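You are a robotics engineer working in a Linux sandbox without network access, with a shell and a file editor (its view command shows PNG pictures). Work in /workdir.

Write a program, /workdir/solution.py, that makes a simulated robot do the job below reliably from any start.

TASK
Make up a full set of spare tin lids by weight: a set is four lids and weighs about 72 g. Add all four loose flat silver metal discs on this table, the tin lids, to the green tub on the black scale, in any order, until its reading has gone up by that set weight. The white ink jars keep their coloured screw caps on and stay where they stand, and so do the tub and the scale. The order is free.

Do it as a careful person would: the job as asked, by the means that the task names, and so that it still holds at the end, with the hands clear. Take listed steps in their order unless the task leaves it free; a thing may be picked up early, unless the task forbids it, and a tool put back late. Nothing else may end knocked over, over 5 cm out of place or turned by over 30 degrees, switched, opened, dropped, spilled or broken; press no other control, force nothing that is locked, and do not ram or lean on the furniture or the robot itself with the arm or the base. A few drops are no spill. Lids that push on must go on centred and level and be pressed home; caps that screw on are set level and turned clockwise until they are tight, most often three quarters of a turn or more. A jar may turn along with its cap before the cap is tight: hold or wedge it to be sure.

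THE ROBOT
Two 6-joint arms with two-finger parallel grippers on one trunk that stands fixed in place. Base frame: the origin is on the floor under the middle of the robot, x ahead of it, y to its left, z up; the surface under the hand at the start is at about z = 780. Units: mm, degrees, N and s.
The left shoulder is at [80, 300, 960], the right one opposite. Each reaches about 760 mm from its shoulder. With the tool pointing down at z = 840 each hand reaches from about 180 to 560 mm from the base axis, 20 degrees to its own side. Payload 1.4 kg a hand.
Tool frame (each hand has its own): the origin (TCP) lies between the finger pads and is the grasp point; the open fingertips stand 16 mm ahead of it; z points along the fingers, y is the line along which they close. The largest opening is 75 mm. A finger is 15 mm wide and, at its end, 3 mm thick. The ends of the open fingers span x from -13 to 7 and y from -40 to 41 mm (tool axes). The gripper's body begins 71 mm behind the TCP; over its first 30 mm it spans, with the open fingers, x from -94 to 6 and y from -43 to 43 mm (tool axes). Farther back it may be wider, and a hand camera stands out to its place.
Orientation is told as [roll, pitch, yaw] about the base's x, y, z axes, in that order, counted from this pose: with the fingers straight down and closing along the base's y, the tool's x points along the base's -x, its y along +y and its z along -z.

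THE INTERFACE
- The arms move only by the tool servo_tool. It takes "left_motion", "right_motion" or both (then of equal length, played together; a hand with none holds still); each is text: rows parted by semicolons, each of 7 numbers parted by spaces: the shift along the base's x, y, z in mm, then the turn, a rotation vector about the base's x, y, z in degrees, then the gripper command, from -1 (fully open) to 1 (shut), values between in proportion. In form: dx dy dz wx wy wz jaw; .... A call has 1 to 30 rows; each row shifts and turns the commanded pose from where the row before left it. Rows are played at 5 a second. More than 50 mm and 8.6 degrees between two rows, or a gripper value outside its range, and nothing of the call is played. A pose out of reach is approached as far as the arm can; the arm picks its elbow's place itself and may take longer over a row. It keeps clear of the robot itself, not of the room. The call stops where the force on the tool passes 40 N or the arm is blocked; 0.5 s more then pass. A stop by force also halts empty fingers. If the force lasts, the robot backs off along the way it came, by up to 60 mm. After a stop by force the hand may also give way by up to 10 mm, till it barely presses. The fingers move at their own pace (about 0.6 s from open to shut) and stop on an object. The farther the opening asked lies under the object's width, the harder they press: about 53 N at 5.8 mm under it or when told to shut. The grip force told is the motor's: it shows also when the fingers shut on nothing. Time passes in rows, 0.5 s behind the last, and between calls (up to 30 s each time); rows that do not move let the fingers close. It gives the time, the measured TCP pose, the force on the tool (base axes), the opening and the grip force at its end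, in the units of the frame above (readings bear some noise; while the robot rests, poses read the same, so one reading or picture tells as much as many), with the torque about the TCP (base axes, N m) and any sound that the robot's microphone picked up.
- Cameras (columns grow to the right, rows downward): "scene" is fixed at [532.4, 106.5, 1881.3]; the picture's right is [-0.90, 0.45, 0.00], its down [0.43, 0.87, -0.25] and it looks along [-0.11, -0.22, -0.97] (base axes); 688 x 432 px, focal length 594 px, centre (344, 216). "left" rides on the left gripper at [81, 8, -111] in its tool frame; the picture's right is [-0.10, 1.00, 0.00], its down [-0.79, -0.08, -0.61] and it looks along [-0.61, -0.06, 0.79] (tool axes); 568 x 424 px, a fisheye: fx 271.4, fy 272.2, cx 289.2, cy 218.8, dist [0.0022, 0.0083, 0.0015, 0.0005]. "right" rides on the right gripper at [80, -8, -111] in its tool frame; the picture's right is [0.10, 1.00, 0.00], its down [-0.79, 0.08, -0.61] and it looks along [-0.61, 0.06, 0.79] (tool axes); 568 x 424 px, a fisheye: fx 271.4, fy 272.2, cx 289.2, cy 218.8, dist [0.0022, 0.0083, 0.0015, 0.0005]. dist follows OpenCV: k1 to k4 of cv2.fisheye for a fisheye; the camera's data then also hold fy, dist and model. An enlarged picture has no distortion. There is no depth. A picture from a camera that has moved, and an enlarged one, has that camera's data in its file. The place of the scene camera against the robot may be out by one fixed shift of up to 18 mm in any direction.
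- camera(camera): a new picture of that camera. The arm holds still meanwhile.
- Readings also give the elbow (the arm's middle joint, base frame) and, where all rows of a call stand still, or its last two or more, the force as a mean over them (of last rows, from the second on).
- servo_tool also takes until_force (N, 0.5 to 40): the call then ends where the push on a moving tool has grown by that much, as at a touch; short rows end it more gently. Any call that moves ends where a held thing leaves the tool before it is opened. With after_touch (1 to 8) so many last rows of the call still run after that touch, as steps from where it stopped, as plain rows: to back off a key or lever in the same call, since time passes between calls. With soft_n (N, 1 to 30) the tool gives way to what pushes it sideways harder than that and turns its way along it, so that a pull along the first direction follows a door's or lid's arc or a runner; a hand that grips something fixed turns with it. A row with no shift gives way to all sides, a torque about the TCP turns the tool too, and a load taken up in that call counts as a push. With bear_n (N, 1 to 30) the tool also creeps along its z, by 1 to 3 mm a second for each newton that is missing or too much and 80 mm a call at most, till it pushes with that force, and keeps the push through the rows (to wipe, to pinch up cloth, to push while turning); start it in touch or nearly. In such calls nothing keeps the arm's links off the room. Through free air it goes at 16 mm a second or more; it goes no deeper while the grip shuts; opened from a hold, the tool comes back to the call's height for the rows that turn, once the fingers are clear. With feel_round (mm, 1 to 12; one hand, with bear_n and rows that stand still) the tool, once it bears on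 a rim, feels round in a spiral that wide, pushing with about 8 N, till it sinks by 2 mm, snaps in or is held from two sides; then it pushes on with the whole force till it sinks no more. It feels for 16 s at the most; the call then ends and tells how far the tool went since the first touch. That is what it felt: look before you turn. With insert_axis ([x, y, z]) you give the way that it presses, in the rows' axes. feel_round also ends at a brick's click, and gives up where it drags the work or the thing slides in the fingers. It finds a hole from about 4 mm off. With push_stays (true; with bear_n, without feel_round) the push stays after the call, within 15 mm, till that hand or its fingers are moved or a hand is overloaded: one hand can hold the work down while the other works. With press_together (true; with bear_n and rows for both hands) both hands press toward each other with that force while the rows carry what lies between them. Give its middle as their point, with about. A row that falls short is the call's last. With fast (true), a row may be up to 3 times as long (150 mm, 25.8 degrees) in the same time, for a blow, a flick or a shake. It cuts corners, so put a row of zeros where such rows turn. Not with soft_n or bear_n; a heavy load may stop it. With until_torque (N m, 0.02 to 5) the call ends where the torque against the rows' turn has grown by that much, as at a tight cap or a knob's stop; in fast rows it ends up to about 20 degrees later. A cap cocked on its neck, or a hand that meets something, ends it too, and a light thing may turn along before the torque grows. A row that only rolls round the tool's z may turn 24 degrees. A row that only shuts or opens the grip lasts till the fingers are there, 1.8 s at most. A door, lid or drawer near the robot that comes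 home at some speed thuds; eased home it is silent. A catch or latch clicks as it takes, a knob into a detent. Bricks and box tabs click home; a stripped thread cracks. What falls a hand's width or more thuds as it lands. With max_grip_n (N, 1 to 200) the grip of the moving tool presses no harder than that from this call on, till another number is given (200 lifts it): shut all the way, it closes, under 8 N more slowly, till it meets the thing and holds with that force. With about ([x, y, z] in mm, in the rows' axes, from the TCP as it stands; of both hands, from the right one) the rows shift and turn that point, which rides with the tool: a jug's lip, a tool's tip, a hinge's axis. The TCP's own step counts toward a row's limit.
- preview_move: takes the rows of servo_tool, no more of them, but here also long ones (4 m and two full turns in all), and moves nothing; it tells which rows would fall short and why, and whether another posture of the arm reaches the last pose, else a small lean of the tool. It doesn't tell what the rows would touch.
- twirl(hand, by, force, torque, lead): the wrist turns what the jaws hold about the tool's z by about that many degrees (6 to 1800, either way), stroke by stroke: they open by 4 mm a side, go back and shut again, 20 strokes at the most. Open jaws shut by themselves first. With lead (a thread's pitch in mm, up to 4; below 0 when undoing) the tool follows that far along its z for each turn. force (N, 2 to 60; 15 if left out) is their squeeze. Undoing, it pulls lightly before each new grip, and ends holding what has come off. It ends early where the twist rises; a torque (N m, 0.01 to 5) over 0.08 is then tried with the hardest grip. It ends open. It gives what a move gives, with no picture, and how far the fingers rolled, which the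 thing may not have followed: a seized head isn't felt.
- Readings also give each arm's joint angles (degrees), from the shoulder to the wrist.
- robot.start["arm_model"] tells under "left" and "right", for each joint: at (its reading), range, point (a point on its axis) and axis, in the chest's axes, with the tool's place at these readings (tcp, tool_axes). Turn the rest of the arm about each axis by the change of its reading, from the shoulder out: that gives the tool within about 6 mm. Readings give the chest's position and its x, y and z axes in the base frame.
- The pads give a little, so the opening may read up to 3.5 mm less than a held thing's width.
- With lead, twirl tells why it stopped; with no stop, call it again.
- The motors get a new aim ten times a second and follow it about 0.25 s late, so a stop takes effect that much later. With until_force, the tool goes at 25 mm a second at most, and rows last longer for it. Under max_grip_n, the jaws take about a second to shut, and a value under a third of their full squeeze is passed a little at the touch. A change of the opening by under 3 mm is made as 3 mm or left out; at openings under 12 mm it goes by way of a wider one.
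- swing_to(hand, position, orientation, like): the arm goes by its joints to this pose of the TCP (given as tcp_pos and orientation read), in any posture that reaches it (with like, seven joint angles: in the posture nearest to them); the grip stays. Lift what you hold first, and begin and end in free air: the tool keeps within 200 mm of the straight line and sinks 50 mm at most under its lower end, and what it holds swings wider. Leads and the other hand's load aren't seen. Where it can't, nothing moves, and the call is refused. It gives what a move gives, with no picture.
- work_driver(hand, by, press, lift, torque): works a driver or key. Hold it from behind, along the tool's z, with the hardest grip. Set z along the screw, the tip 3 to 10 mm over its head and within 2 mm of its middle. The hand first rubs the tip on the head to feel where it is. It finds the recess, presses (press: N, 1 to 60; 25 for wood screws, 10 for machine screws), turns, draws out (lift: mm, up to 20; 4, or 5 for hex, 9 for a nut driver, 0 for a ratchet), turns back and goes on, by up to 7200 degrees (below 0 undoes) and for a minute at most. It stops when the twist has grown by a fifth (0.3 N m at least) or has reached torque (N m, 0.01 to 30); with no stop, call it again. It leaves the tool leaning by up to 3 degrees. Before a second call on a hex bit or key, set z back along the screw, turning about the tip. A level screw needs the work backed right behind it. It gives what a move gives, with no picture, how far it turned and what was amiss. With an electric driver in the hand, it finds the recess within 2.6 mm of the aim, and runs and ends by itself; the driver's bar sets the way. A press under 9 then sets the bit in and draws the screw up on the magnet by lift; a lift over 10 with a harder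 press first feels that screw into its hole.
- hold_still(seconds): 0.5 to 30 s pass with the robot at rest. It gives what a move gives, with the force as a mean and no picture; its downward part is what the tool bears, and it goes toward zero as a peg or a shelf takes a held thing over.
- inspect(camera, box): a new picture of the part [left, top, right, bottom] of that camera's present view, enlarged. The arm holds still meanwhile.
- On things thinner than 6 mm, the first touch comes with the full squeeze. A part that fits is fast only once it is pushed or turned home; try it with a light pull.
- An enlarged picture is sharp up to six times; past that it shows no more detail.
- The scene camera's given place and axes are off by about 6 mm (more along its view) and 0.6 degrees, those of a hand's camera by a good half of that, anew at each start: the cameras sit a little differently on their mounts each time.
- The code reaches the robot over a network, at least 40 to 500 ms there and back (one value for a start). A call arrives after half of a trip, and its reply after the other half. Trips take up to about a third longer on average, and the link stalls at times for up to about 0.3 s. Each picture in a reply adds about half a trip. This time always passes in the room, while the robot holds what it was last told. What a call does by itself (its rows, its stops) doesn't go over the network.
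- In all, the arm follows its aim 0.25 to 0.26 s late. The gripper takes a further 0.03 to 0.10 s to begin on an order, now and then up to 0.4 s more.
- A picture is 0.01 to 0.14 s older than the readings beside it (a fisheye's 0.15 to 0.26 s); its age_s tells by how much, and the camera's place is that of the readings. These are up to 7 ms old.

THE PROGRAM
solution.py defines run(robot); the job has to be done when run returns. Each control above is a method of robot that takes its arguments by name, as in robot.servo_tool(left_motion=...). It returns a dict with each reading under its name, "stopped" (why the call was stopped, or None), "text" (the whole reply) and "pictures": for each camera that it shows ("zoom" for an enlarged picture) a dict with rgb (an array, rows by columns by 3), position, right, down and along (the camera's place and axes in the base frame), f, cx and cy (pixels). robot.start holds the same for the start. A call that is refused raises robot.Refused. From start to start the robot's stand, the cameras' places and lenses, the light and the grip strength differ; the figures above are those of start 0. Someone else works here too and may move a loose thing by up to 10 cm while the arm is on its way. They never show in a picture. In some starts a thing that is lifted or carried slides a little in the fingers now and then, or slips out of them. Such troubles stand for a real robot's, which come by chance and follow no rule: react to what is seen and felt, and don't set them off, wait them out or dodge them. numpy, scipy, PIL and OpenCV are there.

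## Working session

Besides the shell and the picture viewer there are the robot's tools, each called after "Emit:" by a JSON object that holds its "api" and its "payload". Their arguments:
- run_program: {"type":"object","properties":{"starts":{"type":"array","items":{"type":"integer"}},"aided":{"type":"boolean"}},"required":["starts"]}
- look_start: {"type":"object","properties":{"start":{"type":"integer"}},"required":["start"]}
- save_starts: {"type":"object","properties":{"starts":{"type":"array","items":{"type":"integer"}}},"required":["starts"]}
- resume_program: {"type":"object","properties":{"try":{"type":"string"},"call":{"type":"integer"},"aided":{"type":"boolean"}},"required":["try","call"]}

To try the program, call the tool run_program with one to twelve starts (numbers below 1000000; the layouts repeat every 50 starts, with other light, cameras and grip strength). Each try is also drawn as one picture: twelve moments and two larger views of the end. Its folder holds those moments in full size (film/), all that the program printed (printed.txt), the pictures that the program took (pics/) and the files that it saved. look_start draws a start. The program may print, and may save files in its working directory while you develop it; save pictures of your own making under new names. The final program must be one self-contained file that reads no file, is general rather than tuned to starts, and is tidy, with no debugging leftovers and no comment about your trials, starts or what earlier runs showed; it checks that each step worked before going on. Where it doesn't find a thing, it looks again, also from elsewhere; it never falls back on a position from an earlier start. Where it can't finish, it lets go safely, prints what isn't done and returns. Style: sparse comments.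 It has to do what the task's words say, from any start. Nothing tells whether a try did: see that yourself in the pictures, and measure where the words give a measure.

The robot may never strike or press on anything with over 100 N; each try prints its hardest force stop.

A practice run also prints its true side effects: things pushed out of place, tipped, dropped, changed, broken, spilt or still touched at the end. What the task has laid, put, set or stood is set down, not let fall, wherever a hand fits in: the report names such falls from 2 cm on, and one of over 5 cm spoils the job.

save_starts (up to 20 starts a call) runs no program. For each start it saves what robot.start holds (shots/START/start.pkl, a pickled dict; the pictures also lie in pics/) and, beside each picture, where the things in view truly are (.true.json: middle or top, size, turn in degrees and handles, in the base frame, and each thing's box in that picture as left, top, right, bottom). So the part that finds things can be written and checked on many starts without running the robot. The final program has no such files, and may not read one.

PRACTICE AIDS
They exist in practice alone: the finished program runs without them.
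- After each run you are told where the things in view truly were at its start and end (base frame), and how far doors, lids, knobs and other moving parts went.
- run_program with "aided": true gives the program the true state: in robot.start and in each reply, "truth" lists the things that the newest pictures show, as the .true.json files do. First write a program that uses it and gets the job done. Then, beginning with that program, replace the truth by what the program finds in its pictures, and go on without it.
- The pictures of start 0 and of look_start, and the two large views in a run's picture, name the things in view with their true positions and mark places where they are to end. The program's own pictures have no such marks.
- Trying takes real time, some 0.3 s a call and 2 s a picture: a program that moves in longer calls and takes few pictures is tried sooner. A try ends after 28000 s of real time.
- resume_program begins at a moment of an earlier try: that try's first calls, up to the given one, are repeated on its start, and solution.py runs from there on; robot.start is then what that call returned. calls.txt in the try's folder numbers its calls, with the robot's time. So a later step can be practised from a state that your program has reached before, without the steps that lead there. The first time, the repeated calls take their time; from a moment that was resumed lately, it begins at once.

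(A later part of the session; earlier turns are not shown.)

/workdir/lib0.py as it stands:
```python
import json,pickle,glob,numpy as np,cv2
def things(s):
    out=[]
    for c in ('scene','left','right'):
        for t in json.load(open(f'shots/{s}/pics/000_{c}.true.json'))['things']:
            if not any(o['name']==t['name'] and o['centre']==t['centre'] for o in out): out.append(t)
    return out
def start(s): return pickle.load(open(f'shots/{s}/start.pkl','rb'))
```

View /workdir/m0.png

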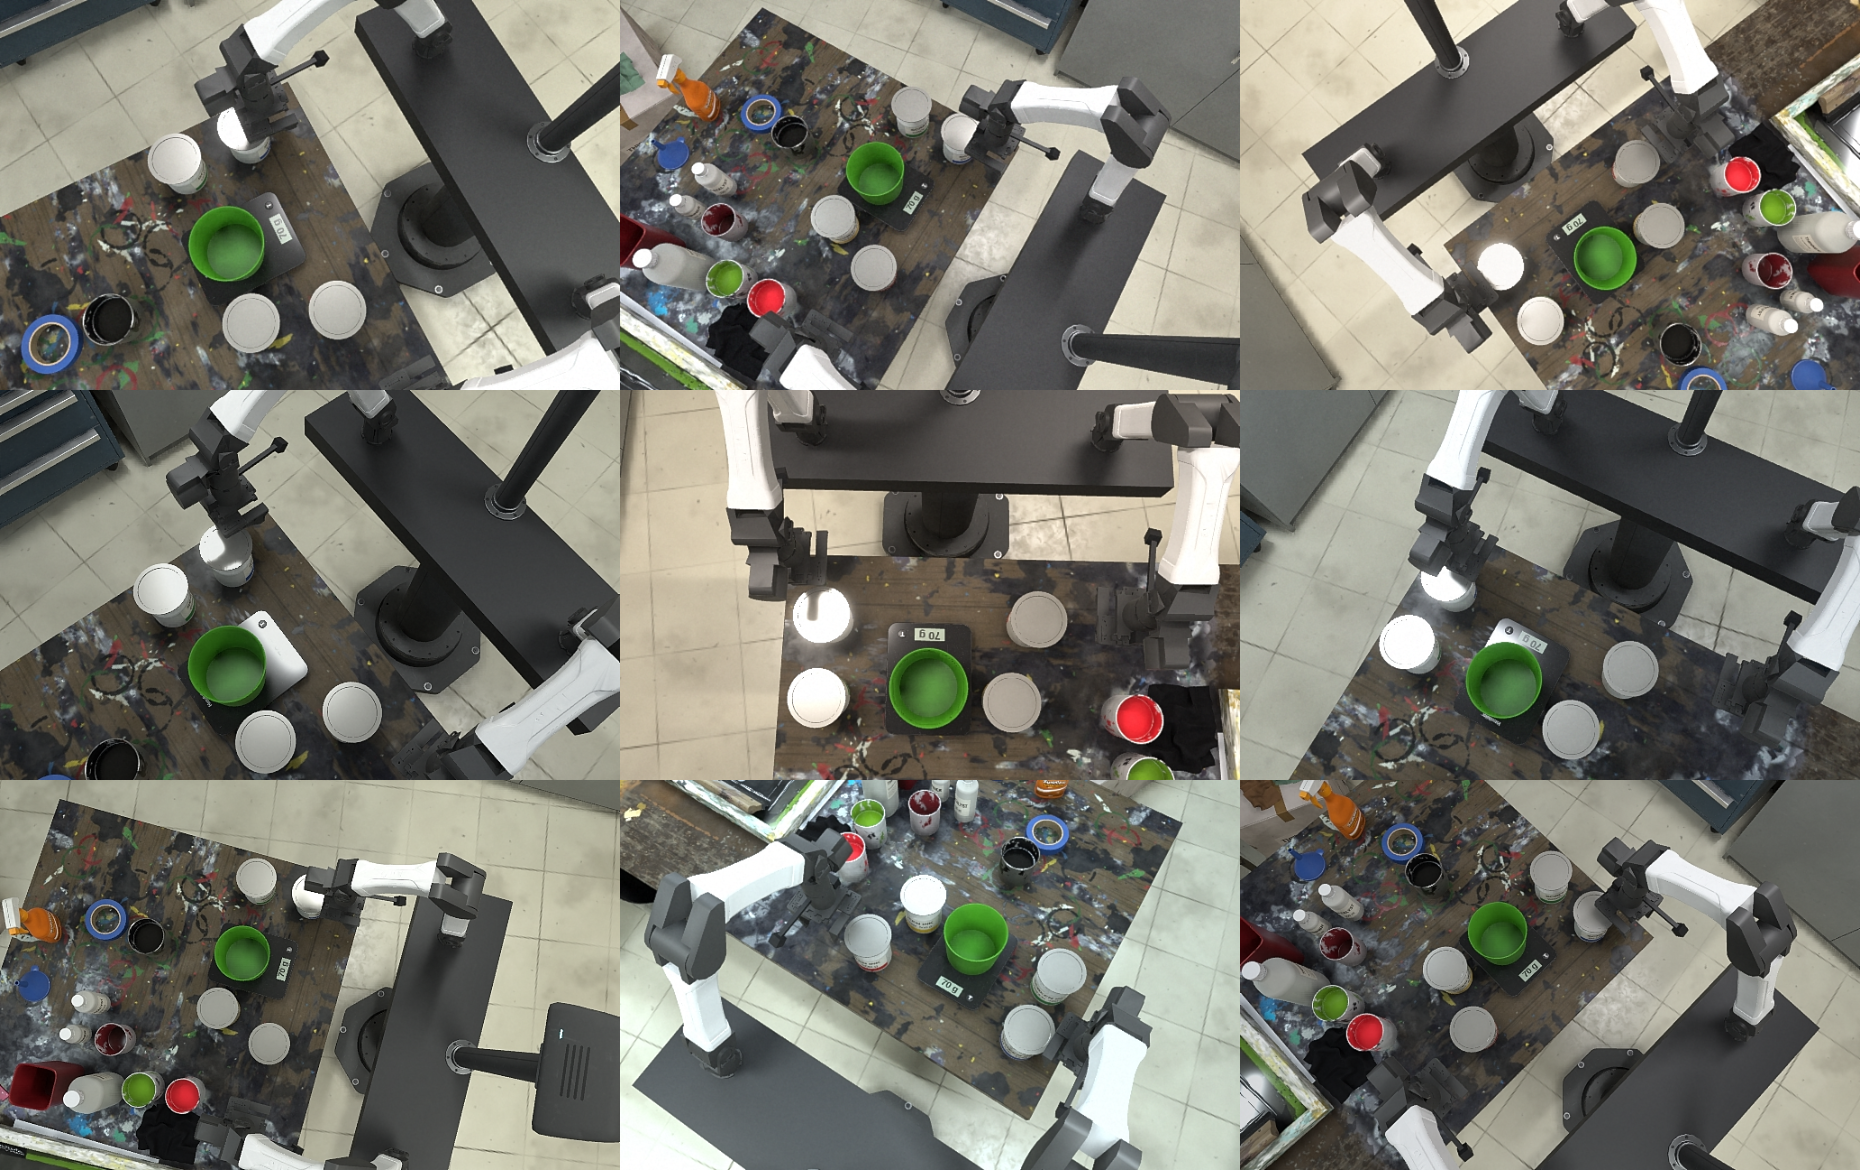

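View /workdir/m1.png

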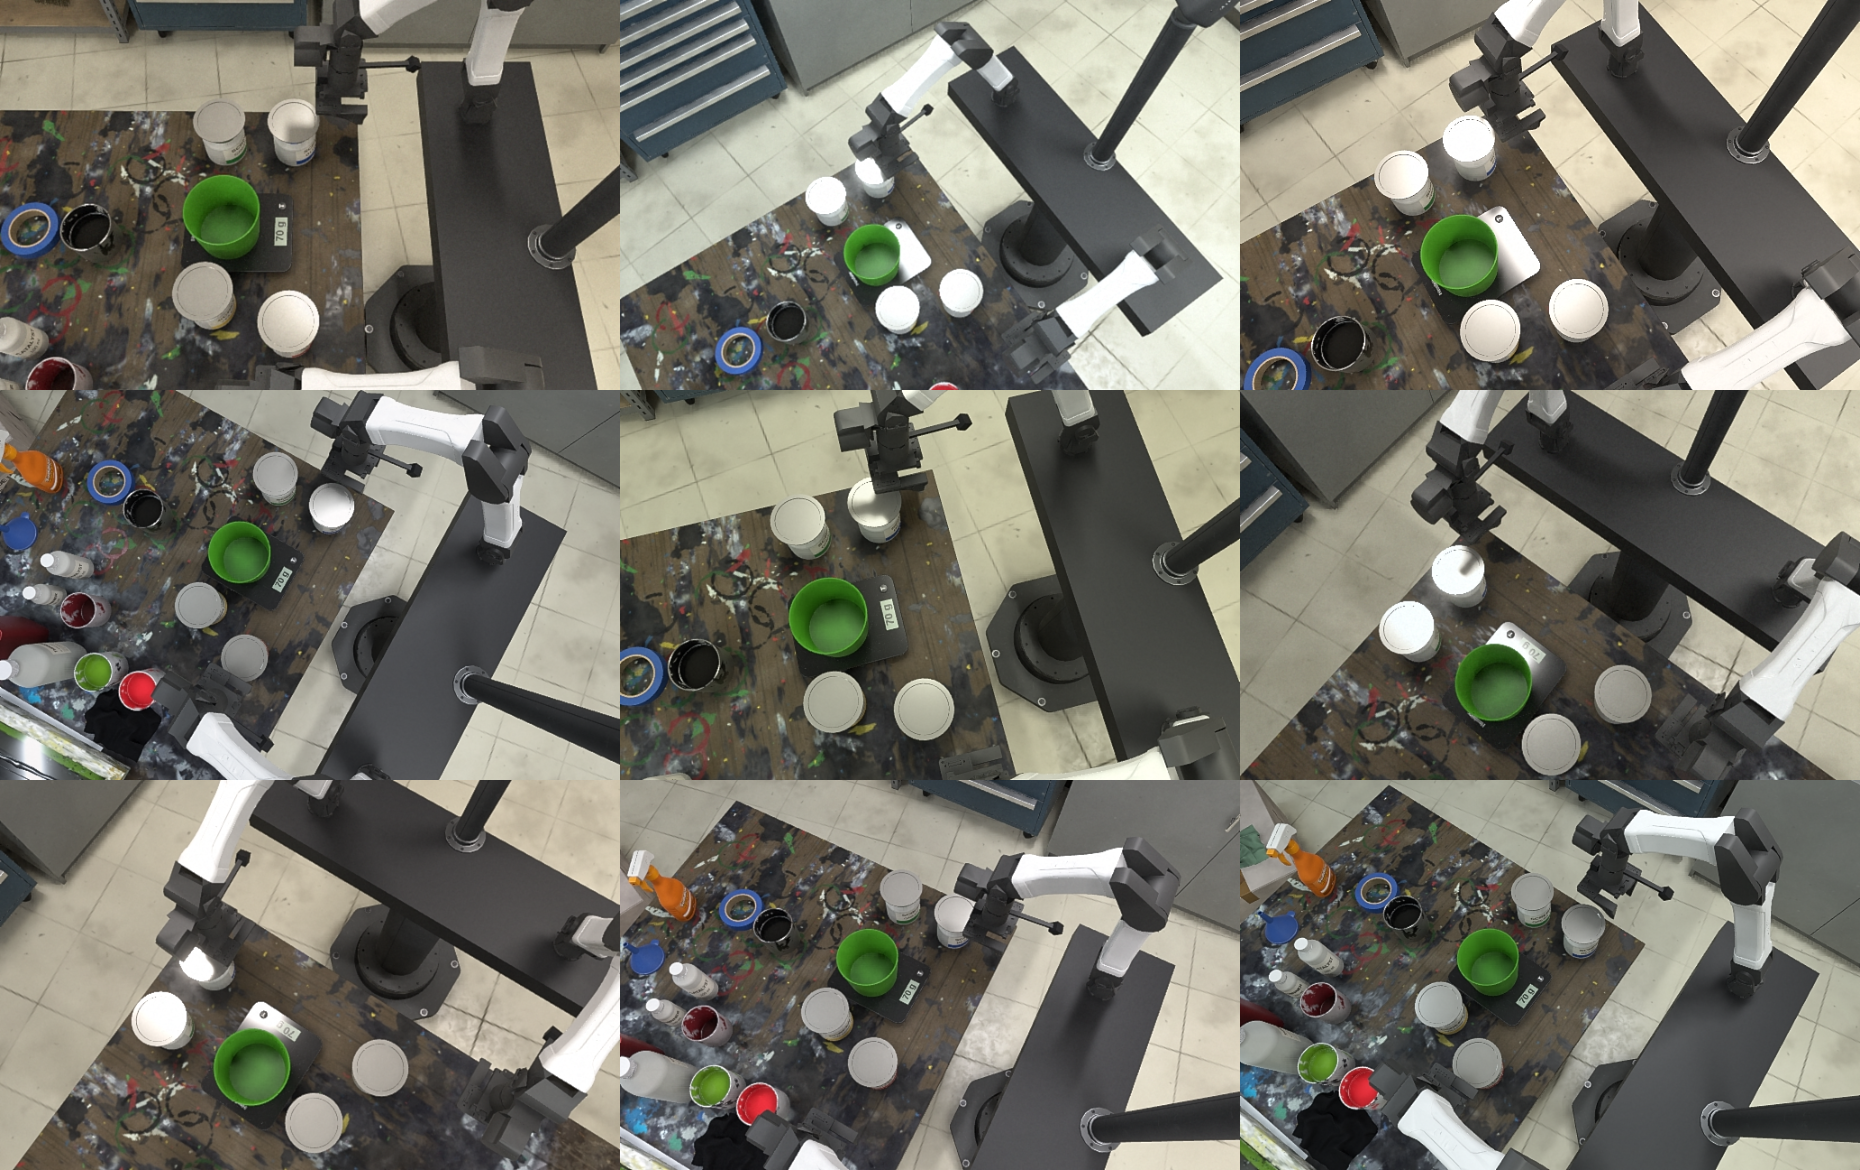

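```bash
cd /workdir; python3 -c "
from lib0 import *
seen={}
for s in range(40):
    d=start(s)
    T=things(s)
    tub=[t for t in T if t['name']=='green tub'][0]
    key=(tuple(tub['centre']),tuple(sorted((t['centre'][0]-tub['centre'][0],t['centre'][1]-tub['centre'][1],t['centre'][2],*t['size']) for t in T if t['name']=='tin lid')))
    seen.setdefault(key,[]).append(s)
for k,v in seen.items(): print(k,v)
names={}
for s in range(2,40,5):
    for t in things(s):
        names[(t['name'],tuple(t['centre']))]=t
for k,t in names.items(): print(t['name'],t['centre'],t.get('size'),t.get('foot_top_z'))
"
cat > solution.py <<'E'
import numpy as np
def run(robot):
    r=robot.inspect(camera='scene',box=[150,110,330,240])
    print(r['text']); print({k:{a:(b if a!='rgb' else b.shape) for a,b in v.items()} for k,v in r['pictures'].items()})
    r=robot.inspect(camera='scene',box=[190,200,350,340])
    r=robot.inspect(camera='right',box=[180,180,400,380])
    print({k:{a:(b if a!='rgb' else b.shape) for a,b in v.items()} for k,v in r['pictures'].items()})
    r=robot.servo_tool(left_motion='0 0 40 0 0 0 -1;'*3+'0 0 0 0 0 0 -1',right_motion='0 0 40 0 0 0 -1;'*3+'0 0 0 0 0 0 -1')
    print(r['text']); print(r.keys(), r['pictures'].keys())
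    r=robot.preview_move(right_motion='0 0 0 0 -90 0 -1; 0 0 0 90 0 0 -1; 0 0 -100 0 0 0 -1')
    print(r['text']); print(r.keys())
    r=robot.camera(camera='right')
    r=robot.camera(camera='left')
    r=robot.camera(camera='scene')
    print([a for a in dir(robot)])
E
```

```text
((618.0, -100.0, 853.0), ((-128.0, -200.0, 892.0, 100.0, 100.0, 11.0), (-128.0, 200.0, 892.0, 100.0, 100.0, 11.0), (22.0, -200.0, 892.0, 100.0, 100.0, 11.0), (22.0, 150.0, 892.0, 100.0, 100.0, 11.0))) [0, 5, 10, 15, 20, 25]
((568.0, -100.0, 853.0), ((-128.0, -200.0, 892.0, 100.0, 100.0, 11.0), (-128.0, 200.0, 892.0, 100.0, 100.0, 11.0), (22.0, -200.0, 892.0, 100.0, 100.0, 11.0), (22.0, 150.0, 892.0, 100.0, 100.0, 11.0))) [1, 6, 11, 16, 21, 26]
((568.0, 0.0, 853.0), ((-128.0, -200.0, 892.0, 100.0, 100.0, 11.0), (-128.0, 200.0, 892.0, 100.0, 100.0, 11.0), (22.0, -200.0, 892.0, 100.0, 100.0, 11.0), (22.0, 150.0, 892.0, 100.0, 100.0, 11.0))) [2, 7, 12, 17, 22, 27]
((618.0, -50.0, 853.0), ((-128.0, -200.0, 892.0, 100.0, 100.0, 11.0), (-128.0, 200.0, 892.0, 100.0, 100.0, 11.0), (22.0, -200.0, 892.0, 100.0, 100.0, 11.0), (22.0, 150.0, 892.0, 100.0, 100.0, 11.0))) [3, 8, 13, 18, 23, 28, 30, 32]
((568.0, -50.0, 853.0), ((-128.0, -200.0, 892.0, 100.0, 100.0, 11.0), (-128.0, 200.0, 892.0, 100.0, 100.0, 11.0), (22.0, -200.0, 892.0, 100.0, 100.0, 11.0), (22.0, 150.0, 892.0, 100.0, 100.0, 11.0))) [4, 9, 14, 19, 24, 29, 31, 33, 36, 37, 38, 39]
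((618.0, -50.0, 853.0), ((-128.0, 200.0, 892.0, 100.0, 100.0, 11.0), (-127.0, -201.0, 892.0, 100.0, 100.0, 11.0), (22.0, -200.0, 892.0, 100.0, 100.0, 11.0), (22.0, 150.0, 892.0, 100.0, 100.0, 11.0))) [34]
((518.0, -100.0, 853.0), ((-128.0, -200.0, 892.0, 100.0, 100.0, 11.0), (-128.0, 200.0, 892.0, 100.0, 100.0, 11.0), (22.0, -200.0, 892.0, 100.0, 100.0, 11.0), (22.0, 150.0, 892.0, 100.0, 100.0, 11.0))) [35]
tin lid [440.0, 200.0, 892.0] [100.0, 100.0, 11.0] [886.0, 897.0]
green tub [568.0, 0.0, 853.0] [140.0, 136.0, 110.0] [798.0, 908.0]
tin lid [440.0, -200.0, 892.0] [100.0, 100.0, 11.0] [886.0, 897.0]
tin lid [590.0, 150.0, 892.0] [100.0, 100.0, 11.0] [886.0, 897.0]
tin lid [590.0, -200.0, 892.0] [100.0, 100.0, 11.0] [886.0, 897.0]
lid [440.0, 200.0, 878.0] [74.0, 74.0, 16.0] [870.0, 886.0]
lid [440.0, -200.0, 878.0] [74.0, 74.0, 16.0] [870.0, 886.0]
red ink jar [440.0, 200.0, 831.0] [88.0, 88.0, 103.0] [780.0, 883.0]
blue ink jar [440.0, -200.0, 831.0] [88.0, 88.0, 103.0] [780.0, 883.0]
lid [590.0, -200.0, 878.0] [74.0, 74.0, 16.0] [870.0, 886.0]
green ink jar [590.0, -200.0, 831.0] [88.0, 88.0, 103.0] [780.0, 883.0]
red ink pot [615.0, 385.0, 828.0] [87.0, 85.0, 95.0] [780.0, 875.0]
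lid [590.0, 150.0, 878.0] [74.0, 74.0, 16.0] [870.0, 886.0]
yellow ink jar [590.0, 150.0, 831.0] [88.0, 88.0, 103.0] [780.0, 883.0]
ink scale tare button [464.0, -55.0, 799.0] None None
black rag [634.0, 500.0, 789.0] None None
tin lid [490.0, 150.0, 892.0] [100.0, 100.0, 11.0] [886.0, 897.0]
green tub [618.0, -50.0, 853.0] [140.0, 136.0, 110.0] [798.0, 908.0]
tin lid [490.0, -250.0, 892.0] [100.0, 100.0, 11.0] [886.0, 897.0]
tin lid [640.0, 100.0, 892.0] [100.0, 100.0, 11.0] [886.0, 897.0]
tin lid [640.0, -250.0, 892.0] [100.0, 100.0, 11.0] [886.0, 897.0]
lid [490.0, -250.0, 878.0] [74.0, 74.0, 16.0] [870.0, 886.0]
blue ink jar [490.0, -250.0, 831.0] [88.0, 88.0, 103.0] [780.0, 883.0]
lid [490.0, 150.0, 878.0] [74.0, 74.0, 16.0] [870.0, 886.0]
red ink jar [490.0, 150.0, 831.0] [88.0, 88.0, 103.0] [780.0, 883.0]
ink scale tare button [514.0, -105.0, 799.0] None None
lid [640.0, -250.0, 878.0] [74.0, 74.0, 16.0] [870.0, 886.0]
green ink jar [640.0, -250.0, 831.0] [88.0, 88.0, 103.0] [780.0, 883.0]
red ink pot [665.0, 335.0, 828.0] [87.0, 85.0, 95.0] [780.0, 875.0]
lid [640.0, 100.0, 878.0] [74.0, 74.0, 16.0] [870.0, 886.0]
yellow ink jar [640.0, 100.0, 831.0] [88.0, 88.0, 103.0] [780.0, 883.0]
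ink scale [600.0, -50.0, 789.0] [170.0, 220.0, 18.0] [780.0, 798.0]
tin lid [440.0, 150.0, 892.0] [100.0, 100.0, 11.0] [886.0, 897.0]
green tub [568.0, -50.0, 853.0] [140.0, 136.0, 110.0] [798.0, 908.0]
tin lid [440.0, -250.0, 892.0] [100.0, 100.0, 11.0] [886.0, 897.0]
tin lid [590.0, 100.0, 892.0] [100.0, 100.0, 11.0] [886.0, 897.0]
tin lid [590.0, -250.0, 892.0] [100.0, 100.0, 11.0] [886.0, 897.0]
lid [440.0, -250.0, 878.0] [74.0, 74.0, 16.0] [870.0, 886.0]
lid [440.0, 150.0, 878.0] [74.0, 74.0, 16.0] [870.0, 886.0]
blue ink jar [440.0, -250.0, 831.0] [88.0, 88.0, 103.0] [780.0, 883.0]
red ink jar [440.0, 150.0, 831.0] [88.0, 88.0, 103.0] [780.0, 883.0]
red ink pot [615.0, 335.0, 828.0] [87.0, 85.0, 95.0] [780.0, 875.0]
ink scale tare button [464.0, -105.0, 799.0] None None
lid [590.0, 100.0, 878.0] [74.0, 74.0, 16.0] [870.0, 886.0]
yellow ink jar [590.0, 100.0, 831.0] [88.0, 88.0, 103.0] [780.0, 883.0]
lid [590.0, -250.0, 878.0] [74.0, 74.0, 16.0] [870.0, 886.0]
green ink jar [590.0, -250.0, 831.0] [88.0, 88.0, 103.0] [780.0, 883.0]
black rag [634.0, 450.0, 789.0] None None
```

Emit:
{"api": "run_program", "payload": {"starts": [0], "aided": true}}

```text
start 0: the program ran to its end; ended at 4 s after 8 calls; force stops 0; side effects: none; picture: runs/003_start0/film.png
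truly, at the start (base frame, mm): tin lid middle [490.0, 100.0, 892.0], turned -90.0 degrees; green tub middle [618.0, -100.0, 853.0], turned -90.0 degrees; tin lid middle [490.0, -300.0, 892.0], turned -90.0 degrees; tin lid middle [640.0, 50.0, 892.0], turned -90.0 degrees; tin lid middle [640.0, -300.0, 892.0], turned -90.0 degrees; lid middle [490.0, -300.0, 878.0], turned -90.0 degrees; blue ink jar middle [490.0, -300.0, 831.0], turned -90.0 degrees; ink scale tare button middle [514.0, -155.0, 799.0], slid to -0.0 (shut 0.0, open 2.0); lid middle [490.0, 100.0, 878.0], turned -90.0 degrees; red ink jar middle [490.0, 100.0, 831.0], turned -90.0 degrees; lid middle [640.0, -300.0, 878.0], turned -90.0 degrees; green ink jar middle [640.0, -300.0, 831.0], turned -90.0 degrees; red ink pot middle [665.0, 285.0, 828.0], turned -10.0 degrees; ink scale middle [600.0, -100.0, 789.0], turned -90.0 degrees; black rag middle [684.0, 400.0, 789.0], its own corners [[615.0, 348.0, 780.0], [750.0, 342.0, 780.0], [756.0, 466.0, 780.0], [602.0, 464.0, 784.0]], 74% lying open; lid middle [640.0, 50.0, 878.0], turned -90.0 degrees
truly, at the end (base frame, mm): tin lid middle [490.0, 100.0, 892.0], turned -90.0 degrees; green tub middle [618.0, -100.0, 853.0], turned -90.0 degrees; tin lid middle [490.0, -300.0, 892.0], turned -90.0 degrees; tin lid middle [640.0, 50.0, 892.0], turned -90.0 degrees; tin lid middle [640.0, -300.0, 892.0], turned -90.0 degrees; lid middle [490.0, -300.0, 878.0], turned -90.0 degrees; blue ink jar middle [490.0, -300.0, 831.0], turned -90.0 degrees; lid middle [490.0, 100.0, 878.0], turned -90.0 degrees; lid middle [640.0, -300.0, 878.0], turned -90.0 degrees; ink scale tare button middle [514.0, -155.0, 799.0], slid to -0.0 (shut 0.0, open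 2.0); red ink jar middle [490.0, 100.0, 831.0], turned -90.0 degrees; green ink jar middle [640.0, -300.0, 831.0], turned -90.0 degrees; red ink pot middle [665.0, 285.0, 828.0], turned -10.0 degrees; ink scale middle [600.0, -100.0, 789.0], turned -90.0 degrees; lid middle [640.0, 50.0, 878.0], turned -90.0 degrees; black rag middle [684.0, 400.0, 789.0], its own corners [[615.0, 348.0, 780.0], [750.0, 342.0, 780.0], [756.0, 466.0, 780.0], [602.0, 464.0, 784.0]], 74% lying open
truly, parts that move: ink scale tare button slides from 0 (shut) to 2 (open) mm: -0 at the start, -0 to -0 on the way, -0 at the end
0.221 , -0.969 ]), 'f': 1972.1, 'cx': 689.6, 'cy': 352.2, 'age_s': 0.029, 'rgb': (432, 688, 3)}}
{'zoom': {'position': array([ 317. , -306.9,  994.5]), 'right': array([-0.1096,  0.9939, -0.0053]), 'down': array([0.7831, 0.0896, 0.6153]), 'along': array([ 0.6121,  0.0633, -0.7883]), 'f': 579.3, 'cx': 281.5, 'cy': 120.1, 'age_s': 0.191, 'rgb': (568, 568, 3)}}
time: 2.3
left_tcp_pos: [397.0, 298.8, 1003.2]
left_orientation: [-0.3, 0.1, -0.3]
left_contact_force: [-2.2, 0.4, -1.9]
left_wrist_torque: [0.02, -0.06, -0.03]
left_finger_gap: 74.9
left_grasp_force: 0.0
left_joint angles: [0.1, 25.4, 0.0, 68.0, 86.7, 89.7, -0.3]
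left_elbow: [192.9, 300.0, 1197.8]
right_tcp_pos: [397.9, -299.8, 1001.5]
right_orientation: [-0.3, 0.0, 0.7]
right_contact_force: [-2.6, 0.6, -0.9]
right_wrist_torque: [-0.01, -0.02, -0.01]
right_finger_gap: 74.9
right_grasp_force: 0.1
right_joint angles: [0.3, 25.3, 0.0, 68.6, 86.1, 90.3, -0.4]
right_elbow: [192.8, -299.2, 1199.0]
left joints allow a turn about the tool's z of: [120.0, -120.0]
right joints allow a turn about the tool's z of: [120.0, -120.0]
chest position: [0.2, -0.0, 960.0]
chest axes: [[1.0, 0.0, 0.0], [0.0, 1.0, 0.0], [0.0, 0.0, 1.0]]
dict_keys(['stopped', 'text', 'time', 'left_tcp_pos', 'left_orientation', 'left_contact_force', 'left_wrist_torque', 'left_finger_gap', 'left_grasp_force', 'left_joint angles', 'left_elbow', 'right_tcp_pos', 'right_orientation', 'right_contact_force', 'right_wrist_torque', 'right_finger_gap', 'right_grasp_force', 'right_joint angles', 'right_elbow', "left joints allow a turn about the tool's z of", "right joints allow a turn about the tool's z of", 'chest position', 'chest axes', 'truth', 'pictures']) dict_keys([])
right hand would fall short: row 3 (row 3: joint 3, 4 at its end (1 is at the shoulder); short by 72.0 mm and 0.0 degrees; no clear posture reaches the last pose from here; it does with the tool turned by [0.0, 15.0, 0.0] degrees about the base axes)
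dict_keys(['stopped', 'text', 'right hand would fall short', 'truth', 'pictures'])
['Refused', '__class__', '__delattr__', '__dict__', '__dir__', '__doc__', '__eq__', '__firstlineno__', '__format__', '__ge__', '__getattr__', '__getattribute__', '__getstate__', '__gt__', '__hash__', '__init__', '__init_subclass__', '__le__', '__lt__', '__module__', '__ne__', '__new__', '__reduce__', '__reduce_ex__', '__repr__', '__setattr__', '__sizeof__', '__static_attributes__', '__str__', '__subclasshook__', '__weakref__', '_answer', '_n', 'start']
```

```bash
cd /workdir; ls runs/003_start0 runs/003_start0/*/; cat runs/003_start0/calls.txt | cut -c1-200; head -30 runs/003_start0/printed.txt | cut -c1-400; python3 -c "
import cv2,glob,numpy as np
fs=sorted(glob.glob('runs/003_start0/pics/*zoom.png'));print(fs)
ims=[cv2.imread(f) for f in fs]
ims=[cv2.resize(i,(int(i.shape[1]*568/i.shape[0]),568)) for i in ims]
cv2.imwrite('m0.png',np.hstack(ims))
"
```

```text
runs/003_start0:
calls.txt
film
film.png
pics
printed.txt
solution.py

runs/003_start0/film/:
00_0s.png
01_0s.png
02_0s.png
03_3s.png
04_3s.png
05_3s.png
06_3s.png
07_3s.png
08_3s.png
09_4s.png
10_4s.png
11_4s.png

runs/003_start0/pics/:
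000_left.json
000_left.png
000_right.json
000_right.png
000_scene.json
000_scene.png
001_zoom.json
001_zoom.png
002_zoom.json
002_zoom.png
003_zoom.json
003_zoom.png
006_right.json
006_right.png
007_left.json
007_left.png
008_scene.json
008_scene.png
1 0.1 s inspect
2 0.4 s inspect
3 0.7 s inspect
4 2.3 s servo_tool
5 2.5 s preview_move
6 2.7 s camera
7 3.0 s camera
8 3.3 s camera
3.32 times; it has an f, cx and cy of its own
{'zoom': {'position': array([ 532.4,  106.5, 1881.3]), 'right': array([-0.895,  0.446,  0.   ]), 'down': array([ 0.4322,  0.8673, -0.247 ]), 'along': array([-0.1102, -0.221 , -0.969 ]), 'f': 1972.1, 'cx': 689.6, 'cy': 352.2, 'age_s': 0.029, 'rgb': (432, 688, 3)}}
{'zoom': {'position': array([ 317. , -306.9,  994.5]), 'right': array([-0.1096,  0.9939, -0.0053]), 'down': array([0.7831, 0.0896, 0.6153]), 'along': array([ 0.6121,  0.0633, -0.7883]), 'f': 579.3, 'cx': 281.5, 'cy': 120.1, 'age_s': 0.191, 'rgb': (568, 568, 3)}}
time: 2.3
left_tcp_pos: [397.0, 298.8, 1003.2]
left_orientation: [-0.3, 0.1, -0.3]
left_contact_force: [-2.2, 0.4, -1.9]
left_wrist_torque: [0.02, -0.06, -0.03]
left_finger_gap: 74.9
left_grasp_force: 0.0
left_joint angles: [0.1, 25.4, 0.0, 68.0, 86.7, 89.7, -0.3]
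left_elbow: [192.9, 300.0, 1197.8]
right_tcp_pos: [397.9, -299.8, 1001.5]
right_orientation: [-0.3, 0.0, 0.7]
right_contact_force: [-2.6, 0.6, -0.9]
right_wrist_torque: [-0.01, -0.02, -0.01]
right_finger_gap: 74.9
right_grasp_force: 0.1
right_joint angles: [0.3, 25.3, 0.0, 68.6, 86.1, 90.3, -0.4]
right_elbow: [192.8, -299.2, 1199.0]
left joints allow a turn about the tool's z of: [120.0, -120.0]
right joints allow a turn about the tool's z of: [120.0, -120.0]
chest position: [0.2, -0.0, 960.0]
chest axes: [[1.0, 0.0, 0.0], [0.0, 1.0, 0.0], [0.0, 0.0, 1.0]]
dict_keys(['stopped', 'text', 'time', 'left_tcp_pos', 'left_orientation', 'left_contact_force', 'left_wrist_torque', 'left_finger_gap', 'left_grasp_force', 'left_joint angles', 'left_elbow', 'right_tcp_pos', 'right_orientation', 'right_contact_force', 'right_wrist_torque', 'right_finger_gap', 'right_grasp_force', 'right_joint angles', 'right_elbow', "left joints allow a turn about the tool's z of"
right hand would fall short: row 3 (row 3: joint 3, 4 at its end (1 is at the shoulder); short by 72.0 mm and 0.0 degrees; no clear posture reaches the last pose from here; it does with the tool turned by [0.0, 15.0, 0.0] degrees about the base axes)
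dict_keys(['stopped', 'text', 'right hand would fall short', 'truth', 'pictures'])
['Refused', '__class__', '__delattr__', '__dict__', '__dir__', '__doc__', '__eq__', '__firstlineno__', '__format__', '__ge__', '__getattr__', '__getattribute__', '__getstate__', '__gt__', '__hash__', '__init__', '__init_subclass__', '__le__', '__lt__', '__module__', '__ne__', '__new__', '__reduce__', '__reduce_ex__', '__repr__', '__setattr__', '__sizeof__', '__static_attributes__', '__str__', '__s
['runs/003_start0/pics/001_zoom.png', 'runs/003_start0/pics/002_zoom.png', 'runs/003_start0/pics/003_zoom.png']
```

View /workdir/m0.png

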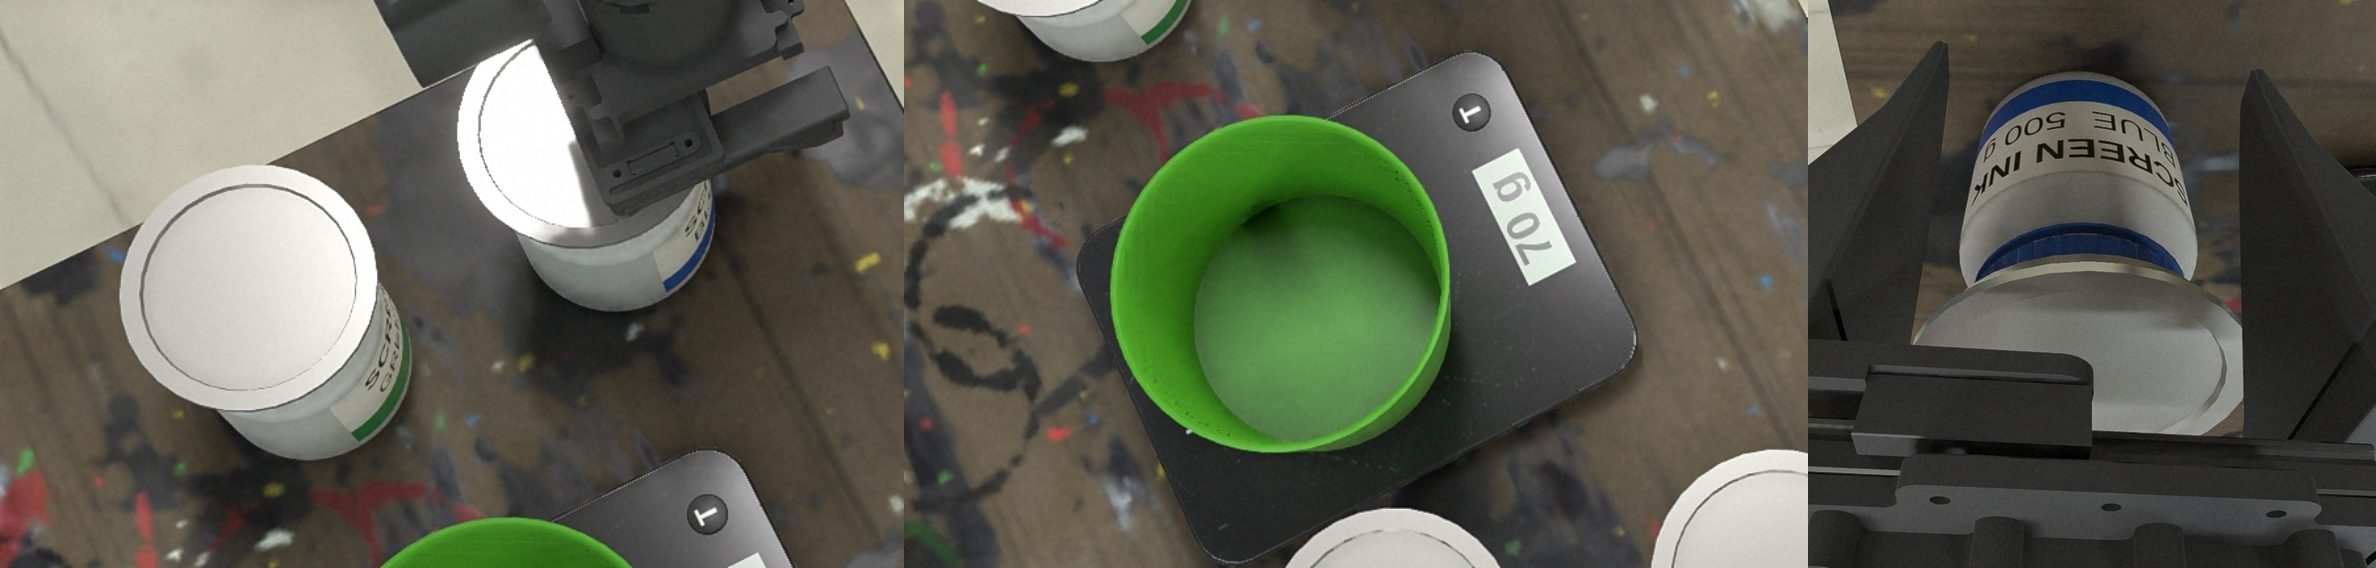

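View /workdir/runs/003_start0/film.png

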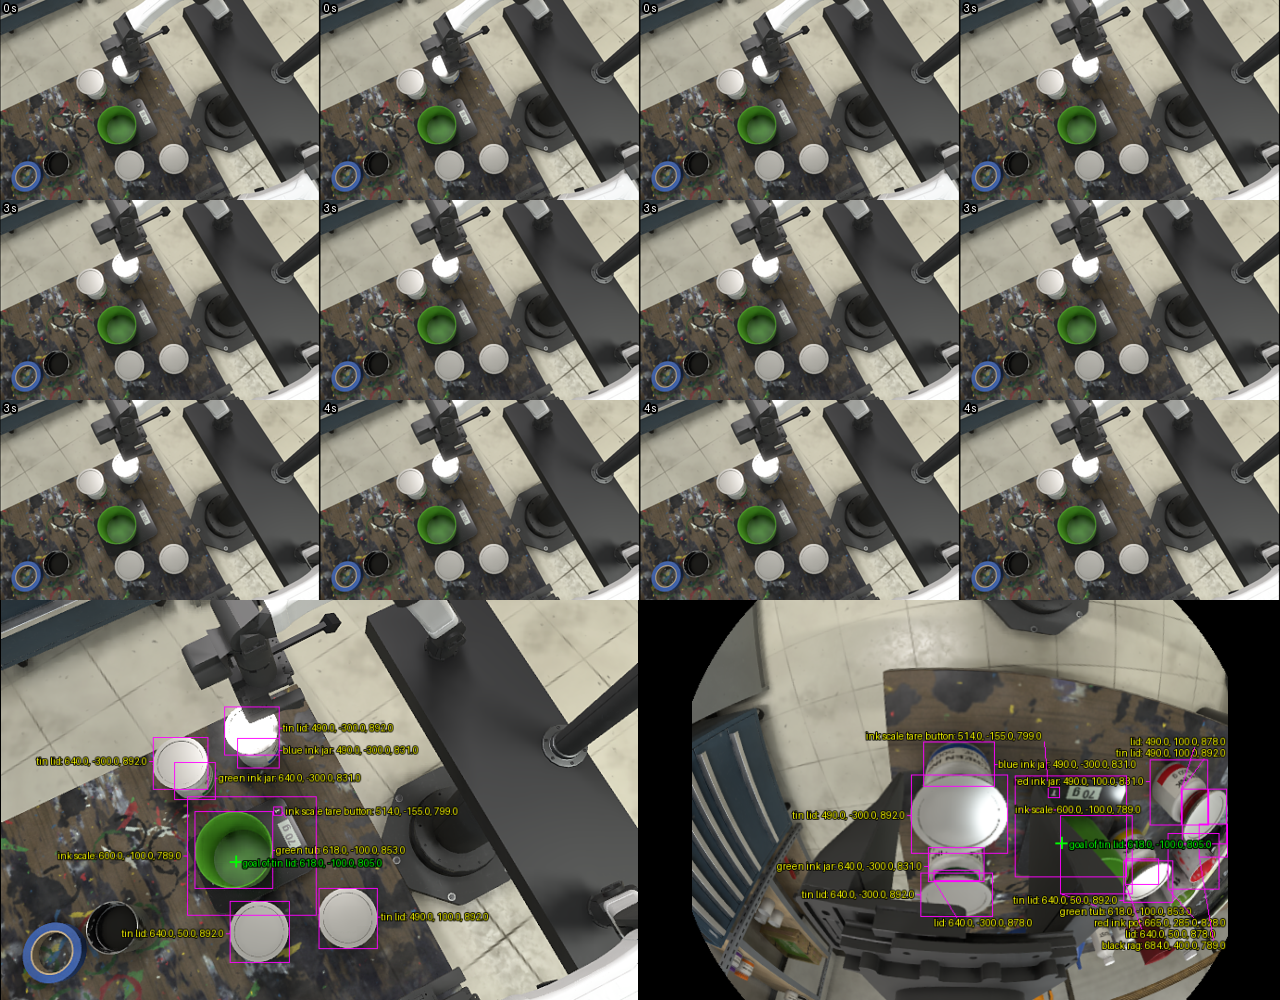

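```bash
cd /workdir; cat > core.py <<'E'
import numpy as np, cv2
from scipy.spatial.transform import Rotation as Rot
from scipy.optimize import least_squares
np.set_printoptions(precision=1,suppress=True,linewidth=200)
DOWN=np.diag([-1.,1.,-1.])
def rv(v): return Rot.from_rotvec(np.radians(v)).as_matrix()
def vr(R): return np.degrees(Rot.from_matrix(R).as_rotvec())
def from_rpy(o): return Rot.from_euler('xyz',o,degrees=True).as_matrix()@DOWN
def to_rpy(R): return Rot.from_matrix(R@DOWN).as_euler('xyz',degrees=True)
def attitude(heading,tilt,lean=0,roll=0):
    return rv([0,0,heading])@rv([lean,0,0])@rv([0,-tilt,0])@DOWN@rv([0,0,roll])
class Kin:
    def __init__(s,start,hand):
        m=start['arm_model'][hand]; k=[0,1,3,4,5,6]
        c=np.array(start['chest position']); A=np.array(start['chest axes']).T
        s.at=np.array(m['at'])[k]; s.rng=np.array(m['range'])[k]
        s.pt=np.array(m['point'])[k]@A.T+c; s.ax=np.array(m['axis'])[k]@A.T
        s.ax/=np.linalg.norm(s.ax,axis=1)[:,None]
        s.tcp=A@m['tcp']+c; s.R=Rot.from_matrix(A@np.array(m['tool_axes']).T).as_matrix()
    def fk(s,q,full=False):
        R=np.eye(3); t=np.zeros(3); P=[]; Ax=[]
        for p,a,d in zip(s.pt,s.ax,np.radians(q-s.at)):
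            P.append(R@p+t); Ax.append(R@a)
            Q=cv2.Rodrigues(a*d)[0]
            t=t+R@(p-Q@p); R=R@Q
        if full: return R@s.tcp+t,R@s.R,np.array(P),np.array(Ax)
        return R@s.tcp+t,R@s.R
    def ik(s,p,R,q=None):
        q=(s.at if q is None else q).copy()
        for i in range(40):
            pp,RR,P,A=s.fk(q,True)
            e=np.r_[p-pp,200*cv2.Rodrigues(R@RR.T)[0].ravel()]
            if np.linalg.norm(e)<0.3: break
            J=np.c_[np.cross(A,pp-P),200*A].T
            d=np.degrees(np.linalg.solve(J.T@J+30*np.eye(6),J.T@e))
            q=np.clip(q+d*min(1,25/np.abs(d).max()),s.rng[:,0],s.rng[:,1])
        return q,np.linalg.norm(e),np.minimum(q-s.rng[:,0],s.rng[:,1]-q)
class Arm:
    def __init__(s,robot,hand):
        s.robot=robot; s.h=hand; s.jaw=-1; s.take(robot.start); s.kin=Kin(robot.start,hand)
        s.cp,s.cR=s.p.copy(),s.R.copy()
    def take(s,r):
        s.r=r; s.p=np.array(r[s.h+'_tcp_pos']); s.R=from_rpy(r[s.h+'_orientation'])
        s.gap=r[s.h+'_finger_gap']; s.F=np.array(r[s.h+'_contact_force']); s.q=np.array(r[s.h+'_joint angles'])[[0,1,3,4,5,6]]
    def send(s,rows,**kw):
        txt=';'.join(' '.join('%.3f'%x for x in r) for r in rows)
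        r=s.robot.servo_tool(**{s.h+'_motion':txt},**kw); s.take(r); return r
    def go(s,p,R=None,jaw=None,step=35,turn=7,rest=0,**kw):
        if jaw is not None: s.jaw=jaw
        R=s.cR if R is None else R
        d=np.array(p,float)-s.cp; w=vr(R@s.cR.T)
        n=int(max(1,np.ceil(np.linalg.norm(d)/step),np.ceil(np.linalg.norm(w)/turn)))
        rows=[[*(d/n),*(w/n),s.jaw]]*n+[[0]*6+[s.jaw]]*rest
        for i in range(0,len(rows),30): r=s.send(rows[i:i+30],**kw)
        s.cp,s.cR=np.array(p,float),R
        print(s.h,'go',s.cp,'err',s.p-s.cp,vr(s.R@R.T),'F',s.F,'gap',s.gap,r[s.h+'_grasp_force'],'q',s.q,r['stopped'],[ (k,r[k]) for k in r if 'sound' in k or 'short' in k])
        return r
def jaw_for(gap): return 1-2*gap/75
def project(c,P):
    d=np.atleast_2d(P)-c['position']; x,y,z=d@c['right'],d@c['down'],d@c['along']
    if c.get('model')=='fisheye':
        r=np.hypot(x,y)+1e-9; t=np.arctan2(r,z); k=c['dist']; t2=t*t
        s=t*(1+t2*(k[0]+t2*(k[1]+t2*(k[2]+t2*k[3]))))/r
    else: s=1/z
    return np.c_[c['cx']+c['f']*x*s,c['cy']+c.get('fy',c['f'])*y*s]
def zoom(robot,name,c,P,size):
    u,v=project(c,P)[0]; h=size/np.linalg.norm(np.array(P)-c['position'])*c['f']
    H,W=c['rgb'].shape[:2]
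    return robot.inspect(camera=name,box=[int(max(0,u-h)),int(max(0,v-h)),int(min(W,u+h)),int(min(H,v+h))])
def truth(r,name): return [t for t in r['truth'] if t['name']==name]
E
cat > t1.py <<'E'
from core import *
from lib0 import *
d=start(0)
K={h:Kin(d,h) for h in('left','right')}
print(K['right'].fk(np.array([0.3, 25.3, 68.6, 86.1, 90.3, -0.4])))
k=K['right']
for z in (840,900,960,1020,1080):
    for tilt in (0,15,25,35,45,60,75,90):
        ok=[]
        for r in range(200,800,10):
            q,e,m=k.ik(np.array([60+r,-300,z]),attitude(0,tilt))
            if e<1 and m.min()>3 and q[2]>20: ok.append(r)
        print(z,tilt,(ok[0],ok[-1]) if ok else None,end=' | ')
    print()
print(k.ik(np.array([760,-300,900]),attitude(0,45)))
E
python3 t1.py; fc-list | head; python3 -c "import matplotlib; print(matplotlib.__version__)"; python3 -c "import cv2,PIL,scipy;print(cv2.__version__,PIL.__version__,scipy.__version__)"; find / -name "*.ttf" 2>/dev/null | head
```

```text
(array([ 397.5, -299.4, 1001.6]), array([[-1., -0., -0.],
       [-0.,  1., -0.],
       [ 0., -0., -1.]]))
840 0 (200, 470) | 840 15 (200, 540) | 840 25 (200, 580) | 840 35 (200, 620) | 840 45 (220, 660) | 840 60 (300, 720) | 840 75 (380, 750) | 840 90 (550, 770) | 
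900 0 (200, 440) | 900 15 (200, 520) | 900 25 (200, 560) | 900 35 (200, 610) | 900 45 (200, 650) | 900 60 (200, 710) | 900 75 (330, 750) | 900 90 (490, 770) | 
960 0 (200, 390) | 960 15 (200, 490) | 960 25 (200, 540) | 960 35 (200, 580) | 960 45 (200, 630) | 960 60 (200, 690) | 960 75 (220, 740) | 960 90 (350, 770) | 
1020 0 (200, 250) | 1020 15 (200, 440) | 1020 25 (200, 500) | 1020 35 (200, 550) | 1020 45 (200, 600) | 1020 60 (200, 670) | 1020 75 (200, 720) | 1020 90 (240, 760) | 
1080 0 None | 1080 15 (240, 300) | 1080 25 (200, 440) | 1080 35 (200, 500) | 1080 45 (200, 560) | 1080 60 (200, 640) | 1080 75 (200, 700) | 1080 90 (210, 740) | 
(array([ 0. , 81.3,  2. , 51. , 90. ,  0. ]), np.float64(43.293460084114294), array([148. ,  36.7,   0. ,  37. ,  88. , 118. ]))
4.12.0 12.3.0 1.16.1
Traceback (most recent call last):
  File "<string>", line 1, in <module>
    import matplotlib; print(matplotlib.__version__)
    ^^^^^^^^^^^^^^^^^
ModuleNotFoundError: No module named 'matplotlib'
```

Emit:
{"api": "save_starts", "payload": {"starts": [40,41,42,43,44,45,46,47,48,49,50,85,135,1030,1035,1044,20037,500041,777785,900012]}}

```text
shots/40: start.pkl, pics/000_scene.true.json, pics/000_right.true.json, pics/000_left.true.json
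shots/41: start.pkl, pics/000_scene.true.json, pics/000_right.true.json, pics/000_left.true.json
shots/42: start.pkl, pics/000_scene.true.json, pics/000_right.true.json, pics/000_left.true.json
shots/43: start.pkl, pics/000_scene.true.json, pics/000_right.true.json, pics/000_left.true.json
shots/44: start.pkl, pics/000_scene.true.json, pics/000_right.true.json, pics/000_left.true.json
shots/45: start.pkl, pics/000_scene.true.json, pics/000_right.true.json, pics/000_left.true.json
shots/46: start.pkl, pics/000_scene.true.json, pics/000_right.true.json, pics/000_left.true.json
shots/47: start.pkl, pics/000_scene.true.json, pics/000_right.true.json, pics/000_left.true.json
shots/48: start.pkl, pics/000_scene.true.json, pics/000_right.true.json, pics/000_left.true.json
shots/49: start.pkl, pics/000_scene.true.json, pics/000_right.true.json, pics/000_left.true.json
shots/50: start.pkl, pics/000_scene.true.json, pics/000_right.true.json, pics/000_left.true.json
shots/85: start.pkl, pics/000_scene.true.json, pics/000_right.true.json, pics/000_left.true.json
shots/135: start.pkl, pics/000_scene.true.json, pics/000_right.true.json, pics/000_left.true.json
shots/1030: start.pkl, pics/000_scene.true.json, pics/000_right.true.json, pics/000_left.true.json
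shots/1035: start.pkl, pics/000_scene.true.json, pics/000_right.true.json, pics/000_left.true.json
shots/1044: start.pkl, pics/000_scene.true.json, pics/000_right.true.json, pics/000_left.true.json
shots/20037: start.pkl, pics/000_scene.true.json, pics/000_right.true.json, pics/000_left.true.json
shots/500041: start.pkl, pics/000_scene.true.json, pics/000_right.true.json, pics/000_left.true.json
shots/777785: start.pkl, pics/000_scene.true.json, pics/000_right.true.json, pics/000_left.true.json
shots/900012: start.pkl, pics/000_scene.true.json, pics/000_right.true.json, pics/000_left.true.json
```

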